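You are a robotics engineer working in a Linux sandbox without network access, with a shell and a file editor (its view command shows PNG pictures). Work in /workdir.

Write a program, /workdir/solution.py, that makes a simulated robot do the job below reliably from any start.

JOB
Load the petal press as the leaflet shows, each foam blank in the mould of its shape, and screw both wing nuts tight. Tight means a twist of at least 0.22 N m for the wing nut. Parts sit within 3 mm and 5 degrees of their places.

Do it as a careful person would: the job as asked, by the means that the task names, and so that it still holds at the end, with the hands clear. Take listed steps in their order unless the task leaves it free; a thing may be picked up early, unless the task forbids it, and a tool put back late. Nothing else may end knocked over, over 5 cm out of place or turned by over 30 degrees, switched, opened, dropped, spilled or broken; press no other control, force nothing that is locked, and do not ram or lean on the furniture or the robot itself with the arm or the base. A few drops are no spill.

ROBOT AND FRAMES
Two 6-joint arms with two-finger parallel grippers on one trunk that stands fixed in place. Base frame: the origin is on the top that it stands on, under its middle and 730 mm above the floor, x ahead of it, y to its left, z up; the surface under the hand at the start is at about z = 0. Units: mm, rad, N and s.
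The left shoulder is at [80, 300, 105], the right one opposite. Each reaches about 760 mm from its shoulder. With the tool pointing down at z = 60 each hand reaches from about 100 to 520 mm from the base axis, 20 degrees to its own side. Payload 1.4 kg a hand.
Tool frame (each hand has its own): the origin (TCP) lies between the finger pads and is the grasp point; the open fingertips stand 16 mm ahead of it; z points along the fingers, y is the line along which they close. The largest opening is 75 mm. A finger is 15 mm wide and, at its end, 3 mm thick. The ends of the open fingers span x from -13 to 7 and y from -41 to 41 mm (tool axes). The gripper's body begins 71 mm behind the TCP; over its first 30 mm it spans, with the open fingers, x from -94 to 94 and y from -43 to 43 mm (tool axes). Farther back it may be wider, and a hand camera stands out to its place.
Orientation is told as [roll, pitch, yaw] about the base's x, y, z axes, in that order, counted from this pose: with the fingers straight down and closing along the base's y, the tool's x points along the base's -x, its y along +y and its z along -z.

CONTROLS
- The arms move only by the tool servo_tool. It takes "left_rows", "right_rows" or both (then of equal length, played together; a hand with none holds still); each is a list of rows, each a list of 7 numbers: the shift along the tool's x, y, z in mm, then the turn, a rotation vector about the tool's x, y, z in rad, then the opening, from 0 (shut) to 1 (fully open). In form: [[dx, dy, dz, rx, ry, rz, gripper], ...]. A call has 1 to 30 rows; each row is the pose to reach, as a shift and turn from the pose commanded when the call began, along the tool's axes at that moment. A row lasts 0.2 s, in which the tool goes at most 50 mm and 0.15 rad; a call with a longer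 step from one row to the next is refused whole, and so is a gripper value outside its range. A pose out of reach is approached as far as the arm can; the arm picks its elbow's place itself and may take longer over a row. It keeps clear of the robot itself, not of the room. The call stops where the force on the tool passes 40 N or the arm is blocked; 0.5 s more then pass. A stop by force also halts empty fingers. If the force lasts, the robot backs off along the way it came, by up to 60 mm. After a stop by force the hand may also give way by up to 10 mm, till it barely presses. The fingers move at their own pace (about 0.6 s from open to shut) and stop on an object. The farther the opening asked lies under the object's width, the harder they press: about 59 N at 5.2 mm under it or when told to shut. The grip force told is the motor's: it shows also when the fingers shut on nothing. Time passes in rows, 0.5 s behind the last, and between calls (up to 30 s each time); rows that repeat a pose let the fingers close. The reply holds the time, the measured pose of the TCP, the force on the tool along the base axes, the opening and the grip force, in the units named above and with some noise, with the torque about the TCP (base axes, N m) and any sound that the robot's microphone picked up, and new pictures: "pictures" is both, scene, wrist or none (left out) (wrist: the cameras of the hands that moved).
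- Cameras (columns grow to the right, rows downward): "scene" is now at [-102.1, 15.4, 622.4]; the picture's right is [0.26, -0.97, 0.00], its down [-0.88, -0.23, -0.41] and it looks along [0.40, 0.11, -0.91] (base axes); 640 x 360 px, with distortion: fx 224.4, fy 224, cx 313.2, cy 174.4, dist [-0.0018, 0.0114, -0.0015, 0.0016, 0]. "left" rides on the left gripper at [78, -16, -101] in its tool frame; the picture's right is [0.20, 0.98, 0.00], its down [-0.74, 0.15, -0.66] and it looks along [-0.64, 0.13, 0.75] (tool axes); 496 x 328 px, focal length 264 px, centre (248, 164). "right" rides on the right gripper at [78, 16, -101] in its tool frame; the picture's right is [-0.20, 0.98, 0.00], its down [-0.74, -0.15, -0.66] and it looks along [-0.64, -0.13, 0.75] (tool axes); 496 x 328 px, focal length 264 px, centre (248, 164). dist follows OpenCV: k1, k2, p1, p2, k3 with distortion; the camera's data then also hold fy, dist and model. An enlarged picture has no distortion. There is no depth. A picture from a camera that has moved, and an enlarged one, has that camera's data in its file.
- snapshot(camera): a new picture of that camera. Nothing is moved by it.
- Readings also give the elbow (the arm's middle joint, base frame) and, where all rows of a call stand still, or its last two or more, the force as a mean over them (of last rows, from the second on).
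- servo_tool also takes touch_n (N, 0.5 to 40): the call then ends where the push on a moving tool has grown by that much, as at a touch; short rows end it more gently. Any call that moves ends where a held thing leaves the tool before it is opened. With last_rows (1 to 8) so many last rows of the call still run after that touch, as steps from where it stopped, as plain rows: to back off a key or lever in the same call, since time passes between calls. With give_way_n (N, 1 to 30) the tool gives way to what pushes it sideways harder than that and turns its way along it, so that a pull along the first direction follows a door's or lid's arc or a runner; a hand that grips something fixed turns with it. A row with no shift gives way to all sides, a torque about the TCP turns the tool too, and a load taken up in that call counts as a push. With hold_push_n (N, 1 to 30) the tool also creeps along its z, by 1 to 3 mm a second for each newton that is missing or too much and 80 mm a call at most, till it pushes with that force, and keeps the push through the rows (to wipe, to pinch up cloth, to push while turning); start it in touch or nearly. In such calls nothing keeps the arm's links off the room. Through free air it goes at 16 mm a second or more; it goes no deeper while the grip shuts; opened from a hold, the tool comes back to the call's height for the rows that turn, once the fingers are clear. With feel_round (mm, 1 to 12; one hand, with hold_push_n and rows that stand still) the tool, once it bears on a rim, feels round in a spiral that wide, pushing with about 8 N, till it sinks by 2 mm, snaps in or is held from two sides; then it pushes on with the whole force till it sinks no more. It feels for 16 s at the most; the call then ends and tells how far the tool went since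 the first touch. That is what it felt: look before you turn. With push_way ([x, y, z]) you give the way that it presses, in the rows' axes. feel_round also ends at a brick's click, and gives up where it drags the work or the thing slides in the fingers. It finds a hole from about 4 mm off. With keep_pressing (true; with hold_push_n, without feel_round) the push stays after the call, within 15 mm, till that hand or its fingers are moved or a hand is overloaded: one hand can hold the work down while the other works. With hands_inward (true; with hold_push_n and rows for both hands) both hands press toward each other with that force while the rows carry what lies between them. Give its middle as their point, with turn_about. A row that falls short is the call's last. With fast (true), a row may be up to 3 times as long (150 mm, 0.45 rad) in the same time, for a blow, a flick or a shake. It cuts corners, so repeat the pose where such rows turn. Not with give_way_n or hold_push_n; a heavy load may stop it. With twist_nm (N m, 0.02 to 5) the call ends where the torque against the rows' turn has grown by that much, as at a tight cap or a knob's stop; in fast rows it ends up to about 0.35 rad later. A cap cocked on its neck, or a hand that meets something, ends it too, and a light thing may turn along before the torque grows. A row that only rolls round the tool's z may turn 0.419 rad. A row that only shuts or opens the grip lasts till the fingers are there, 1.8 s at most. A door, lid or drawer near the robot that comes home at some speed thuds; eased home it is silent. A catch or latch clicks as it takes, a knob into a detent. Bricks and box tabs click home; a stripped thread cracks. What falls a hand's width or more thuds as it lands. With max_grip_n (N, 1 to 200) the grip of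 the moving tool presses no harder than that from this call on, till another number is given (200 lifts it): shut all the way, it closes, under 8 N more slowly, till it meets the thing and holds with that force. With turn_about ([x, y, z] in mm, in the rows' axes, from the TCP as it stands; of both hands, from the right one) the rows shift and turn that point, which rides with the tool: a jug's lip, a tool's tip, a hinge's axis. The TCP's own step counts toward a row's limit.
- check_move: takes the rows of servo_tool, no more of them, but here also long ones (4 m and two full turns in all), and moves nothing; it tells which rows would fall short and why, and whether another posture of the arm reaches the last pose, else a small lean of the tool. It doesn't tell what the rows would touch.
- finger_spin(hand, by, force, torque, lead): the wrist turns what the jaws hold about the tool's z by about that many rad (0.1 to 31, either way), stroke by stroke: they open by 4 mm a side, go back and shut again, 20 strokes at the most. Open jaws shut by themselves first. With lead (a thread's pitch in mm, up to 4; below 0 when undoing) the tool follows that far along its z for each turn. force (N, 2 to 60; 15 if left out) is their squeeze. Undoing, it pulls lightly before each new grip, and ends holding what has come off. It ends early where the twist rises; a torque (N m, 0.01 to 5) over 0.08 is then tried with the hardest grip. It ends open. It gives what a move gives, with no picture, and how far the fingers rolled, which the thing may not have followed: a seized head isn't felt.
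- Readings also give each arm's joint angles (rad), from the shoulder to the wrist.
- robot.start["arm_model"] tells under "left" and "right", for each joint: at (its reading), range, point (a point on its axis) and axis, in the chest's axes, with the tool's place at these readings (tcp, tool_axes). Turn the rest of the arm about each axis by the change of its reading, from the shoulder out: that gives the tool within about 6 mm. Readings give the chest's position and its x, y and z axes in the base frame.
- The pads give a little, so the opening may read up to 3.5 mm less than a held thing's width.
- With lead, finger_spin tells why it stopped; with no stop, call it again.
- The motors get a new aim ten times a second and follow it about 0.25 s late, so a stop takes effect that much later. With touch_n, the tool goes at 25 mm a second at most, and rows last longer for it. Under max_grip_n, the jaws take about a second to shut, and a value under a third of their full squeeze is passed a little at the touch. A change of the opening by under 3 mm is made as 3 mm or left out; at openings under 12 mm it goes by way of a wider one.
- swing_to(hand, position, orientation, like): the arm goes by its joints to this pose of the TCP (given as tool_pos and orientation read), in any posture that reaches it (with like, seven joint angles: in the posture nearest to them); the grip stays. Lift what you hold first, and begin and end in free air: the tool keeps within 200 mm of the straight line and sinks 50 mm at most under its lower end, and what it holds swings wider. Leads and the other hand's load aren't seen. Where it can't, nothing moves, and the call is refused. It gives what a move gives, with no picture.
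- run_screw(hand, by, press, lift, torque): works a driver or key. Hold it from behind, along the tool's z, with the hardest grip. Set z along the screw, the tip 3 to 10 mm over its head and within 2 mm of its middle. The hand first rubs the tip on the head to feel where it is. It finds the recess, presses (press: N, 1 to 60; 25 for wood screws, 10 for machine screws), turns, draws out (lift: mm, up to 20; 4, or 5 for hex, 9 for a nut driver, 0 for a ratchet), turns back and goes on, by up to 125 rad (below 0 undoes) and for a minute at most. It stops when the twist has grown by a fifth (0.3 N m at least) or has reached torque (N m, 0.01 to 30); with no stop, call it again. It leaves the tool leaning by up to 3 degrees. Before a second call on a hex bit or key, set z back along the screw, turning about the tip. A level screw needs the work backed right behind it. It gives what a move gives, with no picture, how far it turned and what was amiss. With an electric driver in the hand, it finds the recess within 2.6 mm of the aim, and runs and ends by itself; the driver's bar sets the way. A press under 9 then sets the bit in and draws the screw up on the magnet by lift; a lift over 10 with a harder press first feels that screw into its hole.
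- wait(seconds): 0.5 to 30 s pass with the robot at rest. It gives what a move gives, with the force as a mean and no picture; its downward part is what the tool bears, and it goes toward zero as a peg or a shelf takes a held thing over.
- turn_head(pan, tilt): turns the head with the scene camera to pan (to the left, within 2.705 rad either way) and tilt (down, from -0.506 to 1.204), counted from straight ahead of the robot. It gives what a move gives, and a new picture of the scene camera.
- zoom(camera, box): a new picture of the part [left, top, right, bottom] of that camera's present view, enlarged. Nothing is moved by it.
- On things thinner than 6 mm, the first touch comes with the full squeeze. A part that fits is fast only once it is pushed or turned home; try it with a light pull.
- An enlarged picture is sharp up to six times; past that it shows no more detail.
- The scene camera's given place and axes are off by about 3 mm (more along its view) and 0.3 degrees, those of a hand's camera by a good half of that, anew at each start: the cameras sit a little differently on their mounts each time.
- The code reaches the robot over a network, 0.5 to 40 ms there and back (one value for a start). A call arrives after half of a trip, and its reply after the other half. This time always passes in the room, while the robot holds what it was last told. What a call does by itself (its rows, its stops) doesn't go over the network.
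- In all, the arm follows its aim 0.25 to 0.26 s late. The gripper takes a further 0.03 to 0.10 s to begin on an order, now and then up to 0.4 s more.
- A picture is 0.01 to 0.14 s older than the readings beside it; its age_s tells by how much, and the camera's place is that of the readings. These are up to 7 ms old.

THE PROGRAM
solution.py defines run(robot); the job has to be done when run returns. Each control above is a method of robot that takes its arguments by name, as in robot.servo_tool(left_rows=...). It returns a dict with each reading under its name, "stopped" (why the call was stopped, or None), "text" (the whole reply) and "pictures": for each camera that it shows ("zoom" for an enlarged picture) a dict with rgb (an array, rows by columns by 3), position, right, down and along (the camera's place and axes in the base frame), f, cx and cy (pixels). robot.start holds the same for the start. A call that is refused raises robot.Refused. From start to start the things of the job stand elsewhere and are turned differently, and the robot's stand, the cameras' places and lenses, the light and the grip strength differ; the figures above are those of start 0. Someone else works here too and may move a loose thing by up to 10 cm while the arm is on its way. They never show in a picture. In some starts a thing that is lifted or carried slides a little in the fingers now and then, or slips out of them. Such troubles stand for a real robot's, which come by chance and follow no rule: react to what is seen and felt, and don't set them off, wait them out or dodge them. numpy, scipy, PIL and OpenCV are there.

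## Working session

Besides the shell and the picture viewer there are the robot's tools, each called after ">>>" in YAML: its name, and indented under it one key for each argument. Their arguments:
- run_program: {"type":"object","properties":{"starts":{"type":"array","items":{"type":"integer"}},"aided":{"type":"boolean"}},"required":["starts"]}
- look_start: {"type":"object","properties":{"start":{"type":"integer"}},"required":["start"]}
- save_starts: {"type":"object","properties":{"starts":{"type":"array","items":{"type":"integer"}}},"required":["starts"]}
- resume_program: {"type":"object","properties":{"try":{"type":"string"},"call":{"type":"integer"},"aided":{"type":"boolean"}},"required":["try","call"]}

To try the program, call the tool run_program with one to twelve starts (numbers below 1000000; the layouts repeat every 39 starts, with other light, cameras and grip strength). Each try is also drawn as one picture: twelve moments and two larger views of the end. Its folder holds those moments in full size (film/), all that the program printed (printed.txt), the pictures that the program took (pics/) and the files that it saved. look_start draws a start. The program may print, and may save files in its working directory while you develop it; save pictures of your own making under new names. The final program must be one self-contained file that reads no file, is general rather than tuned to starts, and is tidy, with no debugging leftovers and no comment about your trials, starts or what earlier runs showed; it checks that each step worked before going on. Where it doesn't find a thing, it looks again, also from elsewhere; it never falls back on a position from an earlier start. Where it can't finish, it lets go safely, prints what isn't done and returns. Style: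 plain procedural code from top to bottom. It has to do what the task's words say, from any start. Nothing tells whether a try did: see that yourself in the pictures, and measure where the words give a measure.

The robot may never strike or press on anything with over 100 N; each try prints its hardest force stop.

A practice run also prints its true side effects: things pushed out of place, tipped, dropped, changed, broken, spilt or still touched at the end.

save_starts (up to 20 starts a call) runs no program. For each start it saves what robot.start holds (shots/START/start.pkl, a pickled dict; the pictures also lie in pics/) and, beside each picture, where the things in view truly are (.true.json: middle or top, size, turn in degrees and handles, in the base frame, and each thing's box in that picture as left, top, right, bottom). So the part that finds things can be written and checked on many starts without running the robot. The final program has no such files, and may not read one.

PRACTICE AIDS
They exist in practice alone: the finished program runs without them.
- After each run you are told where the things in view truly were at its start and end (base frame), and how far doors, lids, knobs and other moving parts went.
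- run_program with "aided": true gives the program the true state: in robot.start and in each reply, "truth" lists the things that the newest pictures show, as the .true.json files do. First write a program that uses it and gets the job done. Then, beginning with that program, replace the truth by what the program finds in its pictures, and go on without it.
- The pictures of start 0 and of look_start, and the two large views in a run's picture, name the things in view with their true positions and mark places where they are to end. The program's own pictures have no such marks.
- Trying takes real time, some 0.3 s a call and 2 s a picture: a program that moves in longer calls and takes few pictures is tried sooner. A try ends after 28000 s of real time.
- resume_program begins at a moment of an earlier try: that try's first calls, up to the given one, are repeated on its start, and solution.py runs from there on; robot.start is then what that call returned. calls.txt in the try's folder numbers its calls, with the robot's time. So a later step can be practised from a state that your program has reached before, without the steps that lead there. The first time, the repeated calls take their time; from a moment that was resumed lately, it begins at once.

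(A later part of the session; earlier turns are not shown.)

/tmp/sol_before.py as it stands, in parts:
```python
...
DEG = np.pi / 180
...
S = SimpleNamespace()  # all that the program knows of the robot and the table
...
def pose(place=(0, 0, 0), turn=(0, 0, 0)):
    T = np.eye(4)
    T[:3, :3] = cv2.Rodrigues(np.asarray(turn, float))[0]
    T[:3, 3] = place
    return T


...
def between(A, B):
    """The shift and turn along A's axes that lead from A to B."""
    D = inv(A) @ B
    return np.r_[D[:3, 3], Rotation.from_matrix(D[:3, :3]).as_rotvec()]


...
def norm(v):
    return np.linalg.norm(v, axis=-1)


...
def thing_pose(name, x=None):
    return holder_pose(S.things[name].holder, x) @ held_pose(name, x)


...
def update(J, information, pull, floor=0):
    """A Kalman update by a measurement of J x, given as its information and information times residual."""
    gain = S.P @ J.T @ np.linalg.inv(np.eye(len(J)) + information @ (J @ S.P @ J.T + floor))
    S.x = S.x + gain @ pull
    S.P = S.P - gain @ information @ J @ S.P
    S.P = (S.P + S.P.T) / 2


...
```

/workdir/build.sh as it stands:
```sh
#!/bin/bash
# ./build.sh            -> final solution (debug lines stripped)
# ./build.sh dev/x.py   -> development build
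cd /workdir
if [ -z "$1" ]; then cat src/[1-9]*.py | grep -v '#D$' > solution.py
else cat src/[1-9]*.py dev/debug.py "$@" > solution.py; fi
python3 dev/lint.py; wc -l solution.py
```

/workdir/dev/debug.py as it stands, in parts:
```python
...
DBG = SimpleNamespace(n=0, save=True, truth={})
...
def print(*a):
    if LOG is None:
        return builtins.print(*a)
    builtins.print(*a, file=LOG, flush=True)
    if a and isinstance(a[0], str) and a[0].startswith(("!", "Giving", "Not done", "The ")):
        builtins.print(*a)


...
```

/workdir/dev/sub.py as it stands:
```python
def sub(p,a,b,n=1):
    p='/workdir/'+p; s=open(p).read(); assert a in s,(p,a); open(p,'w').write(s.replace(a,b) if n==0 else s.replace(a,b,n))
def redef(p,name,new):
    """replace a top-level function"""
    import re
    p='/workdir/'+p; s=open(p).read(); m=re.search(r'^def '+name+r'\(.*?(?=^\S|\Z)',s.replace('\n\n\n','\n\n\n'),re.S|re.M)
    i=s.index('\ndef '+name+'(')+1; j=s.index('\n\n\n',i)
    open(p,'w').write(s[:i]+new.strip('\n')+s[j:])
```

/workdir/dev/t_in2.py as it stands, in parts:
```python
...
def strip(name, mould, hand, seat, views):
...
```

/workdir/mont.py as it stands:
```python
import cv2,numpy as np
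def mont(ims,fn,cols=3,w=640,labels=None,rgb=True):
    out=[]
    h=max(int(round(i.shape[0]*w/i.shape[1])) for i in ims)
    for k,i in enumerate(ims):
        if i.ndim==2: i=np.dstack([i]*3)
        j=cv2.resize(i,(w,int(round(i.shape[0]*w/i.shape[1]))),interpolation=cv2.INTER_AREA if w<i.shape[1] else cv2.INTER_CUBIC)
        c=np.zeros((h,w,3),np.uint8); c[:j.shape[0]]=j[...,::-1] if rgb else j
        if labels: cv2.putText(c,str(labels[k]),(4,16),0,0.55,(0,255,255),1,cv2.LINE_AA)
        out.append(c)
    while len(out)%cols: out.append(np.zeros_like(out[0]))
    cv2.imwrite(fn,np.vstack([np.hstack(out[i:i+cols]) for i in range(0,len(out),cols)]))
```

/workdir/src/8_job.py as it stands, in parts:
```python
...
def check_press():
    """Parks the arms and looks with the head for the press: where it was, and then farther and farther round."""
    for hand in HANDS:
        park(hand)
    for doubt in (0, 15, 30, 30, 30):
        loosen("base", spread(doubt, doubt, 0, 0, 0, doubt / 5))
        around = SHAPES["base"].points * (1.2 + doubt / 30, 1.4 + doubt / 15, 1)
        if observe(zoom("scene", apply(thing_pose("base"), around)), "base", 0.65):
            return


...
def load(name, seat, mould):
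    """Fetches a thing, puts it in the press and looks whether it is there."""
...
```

```bash
cd /workdir && for s in 302 341 380 49 340; do echo == $s; grep "scene .* cover" runs/075_start$s/log.txt | tail -n +4 | awk '{printf "%s %s %s %s %s; ", $3,$5,$6,$7,$8} END{print ""}' | cut -c1-900; done; sed -n '/STEP leaf/,/STEP blue cover/p' runs/075_start302/log.txt | grep -v "try \[" | cut -c1-150 | sed -n '12,80p'; cat dev/load.py
```

```text
== 302
blue q=0.78 n=45 chi=4.4 d=[; blue q=0.69 n=31 chi=0.0 d=[; blue q=0.69 n=32 chi=0.0 d=[; blue q=0.77 n=37 chi=0.2 d=[; orange q=0.86 n=43 chi=1.8 d=[; orange q=0.63 n=39 chi=0.0 d=[; orange q=0.74 n=40 chi=0.9 d=[; teal q=0.84 n=44 chi=1.4 d=[; teal q=0.84 n=43 chi=0.7 d=[; teal q=0.88 n=46 chi=0.2 d=[; 
== 341
blue q=0.65 n=44 chi=0.0 d=[-0.27; blue q=0.84 n=82 chi=1.3 d=[; blue q=0.80 n=32 chi=0.4 d=[; blue q=0.75 n=48 chi=0.3 d=[-0.06; orange q=0.82 n=48 chi=4.8 d=[; orange q=0.76 n=38 chi=0.9 d=[; orange q=0.83 n=40 chi=0.3 d=[; teal q=0.82 n=44 chi=2.2 d=[; teal q=0.81 n=44 chi=1.7 d=[; teal q=0.84 n=44 chi=0.5 d=[; teal q=0.88 n=44 chi=0.2 d=[; teal q=0.90 n=46 chi=0.2 d=[; 
== 380
blue q=0.85 n=47 chi=5.9 d=[; blue q=0.88 n=32 chi=0.1 d=[; blue q=0.85 n=38 chi=0.4 d=[; orange q=0.86 n=50 chi=1.8 d=[; orange q=0.81 n=40 chi=0.2 d=[-0.05; orange q=0.83 n=41 chi=0.0 d=[; teal q=0.82 n=48 chi=1.0 d=[; teal q=0.79 n=45 chi=0.1 d=[; teal q=0.80 n=45 chi=0.1 d=[; teal q=0.87 n=47 chi=0.0 d=[; 
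== 49
blue q=0.96 n=31 chi=0.1 d=[; blue q=0.92 n=31 chi=0.3 d=[; blue q=0.92 n=43 chi=1.0 d=[; orange q=0.91 n=35 chi=1.9 d=[; orange q=0.90 n=26 chi=0.2 d=[; orange q=0.88 n=26 chi=0.2 d=[; orange q=0.86 n=27 chi=0.8 d=[; orange q=0.90 n=24 chi=0.1 d=[-0.11; orange q=0.79 n=27 chi=0.0 d=[; teal q=0.84 n=22 chi=0.8 d=[; teal q=0.74 n=27 chi=0.9 d=[; teal q=0.76 n=38 chi=3.1 d=[; 
== 340
blue q=0.87 n=52 chi=1.6 d=[-0.01; blue q=0.93 n=57 chi=0.1 d=[-0.22; blue q=0.93 n=57 chi=0.2 d=[-0.09; blue q=0.87 n=55 chi=1.4 d=[-0.01; orange q=0.87 n=45 chi=1.1 d=[; orange q=0.88 n=56 chi=0.3 d=[-0.01; orange q=0.97 n=26 chi=0.0 d=[-0.02; teal q=0.89 n=29 chi=0.2 d=[; teal q=0.89 n=32 chi=0.1 d=[; teal q=0.97 n=31 chi=0.2 d=[; 
   held [ 0.52 -0.08 -0.23 -0.14  0.19 -0.14]
   plan leaf: 8 ways from 5.9, direct 3.9, relay inf
   travel left legs=2 checks=7 margin=-0 least 22 ends 22 22
   TRUTH leaf blank (283.0, 53.0, 138.0) 0.0 0
   fit#51 left leaf: q=0.90 n=79 chi=0.1 d=[ 0.08  0.02  0.15  0.01  0.14 -0.03]
   fit#52 left base: q=0.95 n=100 chi=0.8 d=[ 0.48 -1.01  0.32 -0.16 -0.09  0.03]
   REL leaf on base [ -0.62   0.36 139.38   0.09  -0.16  -0.12]
   travel left legs=2 checks=30 margin=-0 least 13 ends 21 13
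   TRUTH leaf blank (283.0, 51.0, 57.0) -1.0 0
   fit#53 left leaf: q=0.91 n=78 chi=0.1 d=[ 0.01  0.02  0.17  0.04  0.07 -0.03]
   fit#54 left base: q=0.90 n=174 chi=2.4 d=[ 0.41 -0.07  0.62 -0.06  0.1   0.2 ]
   fit#55 left blue mould: q=0.90 n=76 chi=1.3 d=[-0.06 -0.59  0.51 -0.    0.01 -0.05]
   REL leaf on base [-1.14 -1.89 57.76 -0.07  0.   -0.35]
   align 2 [-0.15 -0.18 -0.06  0.54 -0.23 -0.43]
   TRUTH leaf blank (285.0, 55.0, 30.0) -1.0 1
   fit#56 left leaf: q=0.82 n=78 chi=0.1 d=[-0.01  0.02  0.16 -0.04 -0.04  0.02]
   fit#57 left base: q=0.86 n=182 chi=5.0 d=[-0.12 -1.43  0.34 -0.15 -0.07 -0.1 ]
   fit#58 left blue mould: q=0.90 n=83 chi=1.3 d=[ 0.18  0.39  0.26 -0.01 -0.11 -0.07]
   REL leaf on base [-0.04  1.51 30.83  0.71 -0.14 -0.52]
   off [ 0.06 -1.14 -0.47 -0.7   0.16 -0.28]
   align 3 [-0.32 -0.   -0.49  0.32 -0.06  0.7 ]
   TRUTH leaf blank (285.0, 54.0, 30.0) 0.0 0
   fit#59 left leaf: q=0.80 n=79 chi=0.1 d=[-0.06  0.02  0.16 -0.04 -0.01  0.04]
   fit#60 left base: q=0.84 n=181 chi=0.5 d=[-0.26 -0.01 -0.14  0.04  0.02  0.01]
   fit#61 left blue mould: q=0.91 n=85 chi=0.3 d=[ 0.02  0.03  0.24 -0.01 -0.05 -0.  ]
   REL leaf on base [-0.09  0.37 30.97  0.34 -0.06  0.5 ]
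   off [ 0.15 -0.01 -0.48 -0.34  0.09  0.74]
   REL leaf on blue mould [ 0.15 -0.01 16.38 -0.34  0.09  0.74]
   fit#62 left base: q=0.90 n=176 chi=1.2 d=[ 0.03 -0.56  0.16 -0.11 -0.05 -0.05]
   fit#63 left blue mould: q=0.91 n=105 chi=0.0 d=[ 0.06  0.02  0.06 -0.   -0.01  0.01]
   overhang leaf shown 0.76 contrast 1.43 -0.63 margin 2.00 area 50.5
! setback: the leaf isn't in its place
Trying again: the leaf isn't in its place
   travel left legs=2 checks=5 margin=-0 least 21 ends 18 30
   candidate leaf 0.79 [294.  56.] 0
   fit#64 scene leaf: q=0.93 n=71 chi=1.2 d=[-0.24 -0.36  0.01 -0.7  -3.27  0.17]
   TRUTH leaf blank (285.0, 54.0, 26.0) 0.0 4
   fit left base: only 0
   fit left blue mould: only 0
   travel left legs=1 checks=1 margin=-0 least 28 ends 30 29
   fit#65 left base: q=0.93 n=207 chi=5.7 d=[-1.65 -0.51  0.11 -0.04  0.44 -0.1 ]
   fit#66 left blue mould: q=0.88 n=212 chi=1.6 d=[-1.08 -0.37  0.17 -0.03  0.06 -0.01]
   overhang leaf shown 0.93 contrast 1.42 -0.58 margin 2.15 area 25.5
   plan leaf: 8 ways from 6.6, direct 12.3, relay inf
   way left [  4.41  -0.   -14.03  -0.   -16.    -0.  ]
   travel left legs=1 checks=1 margin=-0 least 28 ends 30 28
   fit#67 left leaf: q=0.81 n=76 chi=1.2 d=[0.42 1.84 0.68 0.02 0.82 1.4 ]
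   fit#68 left leaf: q=0.73 n=96 chi=2.8 d=[ 1.86 -0.02  0.35 -0.04  0.45 -0.39]
   fit#69 left leaf: q=0.82 n=96 chi=5.0 d=[ 2.06  0.61  0.88  2.49  0.37 -0.79]
   align 3 [-0.08 -0.14  1.37 -0.35 -1.73 -0.18]
   stand 3.288573079225287 [-0.03  0.    1.   25.9 ]
   gripped leaf: 0.0 of 34.0, 1.8 N
! setback: the fingers have missed the leaf
Trying again: the fingers have missed the leaf
   fit#70 left base: q=0.89 n=205 chi=6.5 d=[-0.98 -2.02  0.03 -0.27  0.07 -0.17]
   fit#71 left blue mould: q=0.96 n=91 chi=3.5 d=[ 0.32  1.53 -0.04  0.02 -0.04  0.14]
   overhang leaf shown 0.60 contrast 1.46 -0.61 margin 2.30 area 0.0
   travel left legs=1 checks=1 margin=-0 least 23 ends 22 30
   fit#72 left base: q=0.92 n=210 chi=3.0 d=[-0.76  0.28 -0.2   0.09  0.36  0.1 ]
   fit#73 left blue mould: q=0.90 n=218 chi=0.6 d=[-0.16 -0.09  0.19 -0.03  0.04  0.12]
   overhang leaf shown 0.95 contrast 1.43 -0.60 margin 2.30 area 0.0
   travel left legs=2 checks=11 margin=-0 least 26 ends 30 30
   fit#74 left base: q=0.80 n=287 chi=1.0 d=[-0.72 -0.42 -0.04  0.    0.17  0.03]
   fit#75 left blue mould: q=0.82 n=237 chi=0.8 d=[ 0.16  0.01  0.33 -0.08 -0.02 -0.03]
   overhang leaf shown 1.00 contrast 1.41 -0.71 margin 2.30 area 0.0
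CHECKPOINT blue_cover time 239.1 call 177
STEP blue cover
import glob
__name__='offline'
exec(''.join(open(f).read() for f in sorted(glob.glob('/workdir/src/[1-9]*.py')))+open('/workdir/dev/debug.py').read())
import sys; sys.path.insert(0,'/workdir'); sys.path.insert(0,'/workdir/dev')
from mont import mont
```

```bash
cd /workdir && cat > dev/t_press.py <<'E'
import sys,glob,pickle,copy,io,contextlib
exec(open('/workdir/dev/load.py').read())
from multiprocessing import Pool
DBG.save=False
park=lambda hand:None
def job(f):
    state,views=pickle.load(open(f,'rb'))
    rng=np.random.default_rng(abs(hash(f[-30:]))%1000 if 0 else len(f)+sum(map(ord,f)))
    out=[]
    global zoom
    zoom=lambda camera,points: views[1]
    for k in range(6):
        vars(S).update(copy.deepcopy(state))
        true=thing_pose('base')
        a=rng.uniform(0,2*np.pi); r=rng.uniform(8,100) ; yaw=rng.uniform(-20,20)*(k%2)
        S.things['base'].anchor=S.things['base'].anchor@pose((r*np.cos(a),r*np.sin(a),0),(0,0,yaw*DEG))
        errs=[]
        for rep in range(3):
            with contextlib.redirect_stdout(io.StringIO()): check_press()
            d=between(true,thing_pose('base')); errs.append(round(float(norm(d[:2])+70*abs(d[5])),1))
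            if errs[-1]<3: break
        out.append((round(r),round(yaw),errs))
    return f,out
if __name__=='__main__':
    fs=sorted(glob.glob('/workdir/runs/075_*/press_*.pkl'))
    tot=[]
    with Pool(8) as p:
        for f,out in p.imap(job,fs):
            print(f[14:],out); tot+=out
    print('first',np.mean([o[2][0]<3 for o in tot]),'ever',np.mean([o[2][-1]<3 for o in tot]))
E
nproc; time OMP_NUM_THREADS=1 timeout 550 python3 dev/t_press.py
```

```text
2
real	0m0.465s
user	0m0.393s
sys	0m0.058s
```

```bash
cd /workdir && python3 - <<'E'
s=open('dev/t_press.py').read()
i=s.index("if __name__")
s=s[:i]+'''part=int(sys.argv[1])
fs=sorted(glob.glob('/workdir/runs/075_*/press_*.pkl'))[part::2]
tot=[]
for f,out in map(job,fs):
    print(f[18:],out,flush=True); tot+=out
print('first',np.mean([o[2][0]<3 for o in tot]),'ever',np.mean([o[2][-1]<3 for o in tot]))
'''
open('dev/t_press.py','w').write(s)
E
export OMP_NUM_THREADS=1; time (timeout 550 python3 dev/t_press.py 0 > /tmp/a0 2>&1 & timeout 550 python3 dev/t_press.py 1 > /tmp/a1 2>&1; wait); cat /tmp/a0 /tmp/a1
```

```text
Traceback (most recent call last):
  File "/workdir/dev/t_press.py", line 28, in <module>
    print(f[18:],out,flush=True); tot+=out
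    ~~~~~^^^^^^^^^^^^^^^^^^^^^^^
TypeError: print() got an unexpected keyword argument 'flush'
Traceback (most recent call last):
  File "/workdir/dev/t_press.py", line 28, in <module>
    print(f[18:],out,flush=True); tot+=out
    ~~~~~^^^^^^^^^^^^^^^^^^^^^^^
TypeError: print() got an unexpected keyword argument 'flush'
real	0m17.916s
user	0m21.864s
sys	0m0.820s
```

```bash
cd /workdir && grep -n "def print" -A12 dev/debug.py; sed -i 's/^import sys,glob/from builtins import print as say\nimport sys,glob/; s/    print(f\[18/    say(f[18/; s/^print(.first/say('"'"'first/' dev/t_press.py; export OMP_NUM_THREADS=1; time (timeout 550 python3 dev/t_press.py 0 > /tmp/a0 2>&1 & timeout 550 python3 dev/t_press.py 1 > /tmp/a1 2>&1; wait); cat /tmp/a0 /tmp/a1
```

```text
90:def print(*a):
91-    if LOG is None:
92-        return builtins.print(*a)
93-    builtins.print(*a, file=LOG, flush=True)
94-    if a and isinstance(a[0], str) and a[0].startswith(("!", "Giving", "Not done", "The ")):
95-        builtins.print(*a)
96-
97-
98-def show_rel(a, b):
99-    D = inv(thing_pose(b)) @ thing_pose(a)
100-    if D[0, 0] < 0: D = D @ turn(z=np.pi)
101-    print(f"   REL {a} on {b}", fmt(between(pose(), D)))
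102-
start302/press_bar.pkl [(93, 0, [0.4]), (53, 19, [0.8]), (54, 0, [0.8]), (52, 10, [0.6]), (55, 0, [0.7]), (91, 8, [100.6, 100.6, 100.6])]
start302/press_orange_cover.pkl [(92, 0, [0.7]), (35, 11, [0.7]), (88, 0, [0.2]), (93, -19, [0.2]), (44, 0, [1.1]), (17, -9, [0.4])]
start340/press_blue_mould.pkl [(52, 0, [0.7]), (100, 13, [1.1]), (46, 0, [1.3]), (47, -8, [0.1]), (26, 0, [0.3]), (72, -13, [1.4])]
start341/press_bar.pkl [(40, 0, [0.1]), (18, 1, [1.0]), (9, 0, [1.4]), (70, -12, [0.3]), (56, 0, [1.4]), (91, 10, [1.2])]
start341/press_orange_cover.pkl [(42, 0, [0.2]), (22, 4, [2.0]), (52, 0, [1.8]), (67, 9, [0.2]), (23, 0, [2.0]), (56, 13, [2.0])]
start380/press_blue_mould.pkl [(39, 0, [0.7]), (27, 3, [2.3]), (16, 0, [1.2]), (15, 17, [2.4]), (68, 0, [1.5]), (24, 1, [1.8])]
start49/press_bar.pkl [(52, 0, [1.6]), (72, 2, [1.3]), (94, 0, [0.3]), (22, 7, [0.4]), (10, 0, [1.0]), (68, -17, [0.7])]
start49/press_orange_cover.pkl [(24, 0, [1.0]), (65, -3, [0.4]), (33, 0, [1.5]), (55, 19, [1.4]), (64, 0, [0.8]), (63, 14, [0.6])]
start50/press_blue_mould.pkl [(77, 0, [0.2]), (15, -5, [0.9]), (90, 0, [0.3]), (27, 1, [1.6]), (33, 0, [0.7]), (82, -6, [0.2])]
start54/press_bar.pkl [(100, 0, [1.6]), (70, 9, [1.8]), (43, 0, [1.8]), (90, -7, [98.4, 98.4, 98.4]), (71, 0, [0.5]), (44, 15, [1.9])]
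start54/press_orange_cover.pkl [(56, 0, [0.5]), (91, 6, [0.3]), (27, 0, [0.7]), (49, 2, [0.4]), (11, 0, [0.1]), (98, -16, [0.4])]
start88/press_blue_mould.pkl [(22, 0, [0.2]), (94, 8, [1.2]), (65, 0, [1.4]), (13, 16, [1.6]), (38, 0, [29.0, 2.6]), (27, 13, [2.5])]
first 0.9583333333333334 ever 0.9722222222222222
start302/press_blue_mould.pkl [(34, 0, [1.6]), (9, 11, [1.9]), (66, 0, [2.0]), (11, -4, [1.4]), (14, 0, [1.3]), (93, -2, [1.7])]
start340/press_bar.pkl [(66, 0, [1.4]), (93, -17, [0.2]), (47, 0, [1.4]), (62, -11, [1.6]), (66, 0, [1.3]), (84, 18, [1.4])]
start340/press_orange_cover.pkl [(84, 0, [0.7]), (90, -8, [1.6]), (15, 0, [1.3]), (14, -14, [1.6]), (22, 0, [1.3]), (64, 20, [1.5])]
start341/press_blue_mould.pkl [(46, 0, [0.5]), (64, -19, [1.5]), (80, 0, [1.8]), (14, -3, [2.0]), (24, 0, [1.8]), (66, 6, [0.5])]
start380/press_bar.pkl [(99, 0, [1.7]), (75, 20, [1.6]), (60, 0, [1.8]), (56, 14, [1.6]), (51, 0, [51.3, 51.3, 51.3]), (22, 19, [1.9])]
start380/press_orange_cover.pkl [(13, 0, [1.7]), (81, -11, [1.8]), (99, 0, [1.7]), (10, 20, [1.6]), (61, 0, [0.5]), (25, -18, [1.6])]
start49/press_blue_mould.pkl [(49, 0, [1.4]), (90, -4, [0.1]), (81, 0, [1.2]), (18, -2, [1.1]), (21, 0, [2.0]), (71, -1, [1.2])]
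start50/press_bar.pkl [(56, 0, [56.1, 56.1, 56.1]), (75, 19, [1.1]), (57, 0, [2.0]), (37, -5, [2.2]), (93, 0, [92.6, 1.2]), (63, -15, [0.9])]
start50/press_orange_cover.pkl [(92, 0, [0.2]), (47, 10, [0.4]), (57, 0, [0.4]), (87, -8, [0.3]), (30, 0, [1.6]), (29, -9, [1.2])]
start54/press_blue_mould.pkl [(21, 0, [0.9]), (88, -5, [0.6]), (20, 0, [0.8]), (9, -5, [0.4]), (85, 0, [0.4]), (23, 0, [0.2])]
start88/press_bar.pkl [(10, 0, [1.1]), (9, 14, [1.5]), (59, 0, [1.7]), (32, -5, [14.7, 1.7]), (14, 0, [1.1]), (45, -9, [1.7])]
start88/press_orange_cover.pkl [(51, 0, [0.4]), (40, -15, [0.5]), (52, 0, [1.7]), (50, 14, [0.6]), (93, 0, [1.8]), (35, -5, [1.6])]
first 0.9444444444444444 ever 0.9722222222222222
real	1m34.595s
user	2m49.698s
sys	0m6.347s
```

```bash
cd /workdir && grep -l "press isn't where" runs/*/log.txt runs/*/printed.txt 2>/dev/null | head -20; python3 - <<'E'
import glob,re,numpy as np
# the head's verdict on the base at plate placing, and what the hand said just before
n=0;bad=[];hq=[]
for f in sorted(glob.glob('runs/0[5-7]*_start*/log.txt')):
    L=open(f).read().split('\n')
    for i,l in enumerate(L):
        m=re.match(r'\s+fit#(\d+) scene base: q=([\d.]+) n=(\d+)',l)
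        if m and 'scene' in L[i-1] and 'base' in L[i-2]:
            n+=1; hq.append(float(m[2]))
            if float(m[2])<0.65: bad.append((f[5:17],m[1],m[2],m[3],L[i-2].strip()[:50]))
print(n,len(bad),np.percentile(hq,[0.1,1,5,50]))
for b in bad[:20]: print(b)
E
grep -h -B1 "CHECKPOINT orange_mould\|CHECKPOINT leaf\|CHECKPOINT teal_mould" runs/075*/log.txt | grep "scene base" | cut -c1-60 | head -30
```

```text
runs/035_start7/log.txt
runs/035_start7/printed.txt
2504 50 [0.57 0.62 0.68 0.82]
('053_start43/', '39', '0.63', '268', 'fit#37 left base: q=0.85 n=85 chi=1.7 d=[ 0.67 -0.')
('053_start43/', '43', '0.62', '255', 'fit#41 left base: q=0.95 n=71 chi=0.5 d=[-0.36 -0.')
('053_start51/', '43', '0.60', '244', 'fit#41 left base: q=0.75 n=79 chi=0.3 d=[ 0.23 -0.')
('053_start51/', '80', '0.61', '230', 'fit#78 left base: q=0.87 n=58 chi=0.2 d=[ 0.13  0.')
('053_start51/', '84', '0.58', '218', 'fit#82 left base: q=0.79 n=57 chi=0.1 d=[-0.08 -0.')
('053_start51/', '100', '0.57', '197', 'fit#98 left base: q=0.91 n=159 chi=0.2 d=[ 0.17 -0')
('053_start51/', '104', '0.57', '210', 'fit#102 left base: q=0.89 n=161 chi=0.2 d=[-0.12 -')
('053_start51/', '141', '0.61', '180', 'fit#139 left base: q=0.86 n=163 chi=1.5 d=[ 0.83 -')
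('053_start54/', '118', '0.63', '186', 'fit left base: only 15')
('053_start56/', '222', '0.62', '162', 'fit#220 left base: q=0.86 n=67 chi=0.3 d=[ 0.04 -0')
('053_start57/', '148', '0.62', '183', 'fit#146 right base: q=0.91 n=121 chi=0.0 d=[-0.01 ')
('053_start57/', '222', '0.63', '74', 'fit#220 left base: q=0.73 n=46 chi=0.6 d=[-0.69 -0')
('057_start90/', '39', '0.63', '253', 'fit#37 left base: q=0.92 n=55 chi=0.1 d=[-0.05  0.')
('057_start90/', '43', '0.59', '251', 'fit#41 left base: q=0.80 n=77 chi=0.3 d=[ 0.27 -0.')
('057_start90/', '83', '0.61', '233', 'fit#81 left base: q=0.90 n=60 chi=0.4 d=[ 0.05 -0.')
('057_start90/', '87', '0.61', '220', 'fit#85 left base: q=0.83 n=76 chi=0.2 d=[-0.06 -0.')
('057_start90/', '105', '0.59', '196', 'fit#103 left base: q=0.92 n=57 chi=0.2 d=[-0.03  0')
('057_start90/', '109', '0.59', '190', 'fit#107 left base: q=0.87 n=77 chi=0.5 d=[-0.05 -0')
('057_start90/', '134', '0.63', '193', 'fit#132 left base: q=0.89 n=156 chi=0.5 d=[-0.18 -')
('057_start90/', '146', '0.64', '168', 'fit#144 left base: q=0.86 n=147 chi=0.9 d=[ 0.48 -')
   fit#46 scene base: q=0.82 n=396 chi=8.0 d=[ 1.39  1.41 -0
   fit#155 scene base: q=0.80 n=330 chi=2.0 d=[ 1.23 -0.1  -
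   fit#46 scene base: q=0.91 n=469 chi=0.7 d=[-0.21  0.48  0
   fit#144 scene base: q=0.90 n=402 chi=2.0 d=[ 0.53 -0.8   
   fit#46 scene base: q=0.83 n=396 chi=9.5 d=[ 1.47  1.74 -0
   fit#142 scene base: q=0.82 n=331 chi=2.5 d=[ 0.85 -0.68 -
   fit#46 scene base: q=0.80 n=396 chi=10.3 d=[ 1.39  1.89 -
   fit#136 scene base: q=0.83 n=331 chi=3.2 d=[ 0.79 -0.68 -
   fit#46 scene base: q=0.89 n=397 chi=0.8 d=[ 0.49  0.09  0
   fit#156 scene base: q=0.91 n=331 chi=0.9 d=[-0.33 -0.68 -
   fit#46 scene base: q=0.85 n=468 chi=3.1 d=[ 0.74  0.72 -0
   fit#151 scene base: q=0.81 n=401 chi=1.7 d=[-0.41 -0.94 -
   fit#46 scene base: q=0.80 n=468 chi=1.1 d=[ 0.81  0.27 -0
   fit#155 scene base: q=0.78 n=401 chi=0.4 d=[ 0.17 -0.35 -
   fit#46 scene base: q=0.87 n=397 chi=4.1 d=[ 0.71  0.83  0
   fit#154 scene base: q=0.89 n=331 chi=1.3 d=[-0.29 -0.89 -
```

```bash
cd /workdir && grep -h "scene base" runs/075*/log.txt | awk '{split($5,a,"="); if (a[2]>200) print $4}' | sort | uniq -c; cp dev/t_press.py dev/t_press2.py; python3 - <<'E'
s=open('dev/t_press2.py').read()
s=s.replace("with contextlib.redirect_stdout(io.StringIO()): check_press()","buf=io.StringIO()\n            with contextlib.redirect_stdout(buf): check_press()\n            if rep==0: qs=re.findall(r'q=([\\d.]+)',buf.getvalue())")
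s=s.replace("out.append((round(r),round(yaw),errs))","out.append((round(r),round(yaw),errs,qs))").replace("import sys,glob","import re,sys,glob")
s=s.replace("    say(f[18:],out,flush=True); tot+=out","    tot+=out")
s+='''
say('wrong',[o for o in tot if o[2][0]>=3])
say('right q',sorted(float(o[3][-1]) for o in tot if o[2][0]<3)[:25])
'''
open('dev/t_press2.py','w').write(s)
E
export OMP_NUM_THREADS=1; (timeout 550 python3 dev/t_press2.py 0 > /tmp/a0 2>&1 & timeout 550 python3 dev/t_press2.py 1 > /tmp/a1 2>&1; wait); cat /tmp/a0 /tmp/a1
```

```text
      2 q=0.72
      1 q=0.75
      1 q=0.76
      1 q=0.77
      2 q=0.78
      1 q=0.79
      4 q=0.80
      4 q=0.81
      4 q=0.82
      3 q=0.83
      2 q=0.84
      7 q=0.85
      1 q=0.86
      4 q=0.87
      3 q=0.88
      3 q=0.89
      3 q=0.90
      3 q=0.91
      1 q=0.92
      2 q=0.94
first 0.9583333333333334 ever 0.9722222222222222
wrong [(91, 8, [100.6, 100.6, 100.6], ['0.14', '0.65', '0.64', '0.64', '0.64']), (90, -7, [98.4, 98.4, 98.4], ['0.10', '0.64', '0.64', '0.64', '0.64']), (38, 0, [29.0, 2.6], ['0.65'])]
right q [0.66, 0.66, 0.67, 0.67, 0.68, 0.69, 0.7, 0.7, 0.7, 0.7, 0.71, 0.72, 0.72, 0.73, 0.76, 0.76, 0.76, 0.76, 0.76, 0.76, 0.78, 0.78, 0.78, 0.78, 0.79]
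first 0.9444444444444444 ever 0.9722222222222222
wrong [(51, 0, [51.3, 51.3, 51.3], ['0.33', '0.63', '0.63', '0.63', '0.63']), (56, 0, [56.1, 56.1, 56.1], ['0.32', '0.62', '0.62', '0.62', '0.62']), (93, 0, [92.6, 1.2], ['0.34', '0.55', '0.65', '0.64', '0.65']), (32, -5, [14.7, 1.7], ['0.68'])]
right q [0.65, 0.66, 0.66, 0.67, 0.67, 0.68, 0.68, 0.68, 0.69, 0.7, 0.71, 0.72, 0.73, 0.75, 0.75, 0.76, 0.76, 0.77, 0.77, 0.78, 0.78, 0.78, 0.78, 0.79, 0.79]
```

```bash
cd /workdir && python3 - <<'E'
exec(open('dev/sub.py').read())
sub('src/8_job.py','''    for doubt in (0, 15, 30, 30, 30):
''','''    for doubt, least in ((0, 0.7), (15, 0.7), (30, 0.65), (30, 0.6), (30, 0.55)):
''')
sub('src/8_job.py','''around)), "base", 0.65):''','''around)), "base", least):''')
E
export OMP_NUM_THREADS=1; (timeout 550 python3 dev/t_press2.py 0 > /tmp/a0 2>&1 & timeout 550 python3 dev/t_press2.py 1 > /tmp/a1 2>&1; wait); cat /tmp/a0 /tmp/a1 | cut -c1-400; ./build.sh dev/r0.py
```

```text
first 1.0 ever 1.0
wrong []
right q [0.64, 0.64, 0.64, 0.65, 0.65, 0.66, 0.67, 0.67, 0.7, 0.7, 0.7, 0.7, 0.71, 0.72, 0.72, 0.73, 0.76, 0.76, 0.76, 0.76, 0.76, 0.76, 0.78, 0.78, 0.78]
first 1.0 ever 1.0
wrong []
right q [0.62, 0.63, 0.64, 0.65, 0.66, 0.66, 0.67, 0.67, 0.67, 0.68, 0.68, 0.69, 0.7, 0.71, 0.72, 0.73, 0.75, 0.75, 0.76, 0.76, 0.77, 0.77, 0.78, 0.78, 0.78]
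2333 solution.py
```

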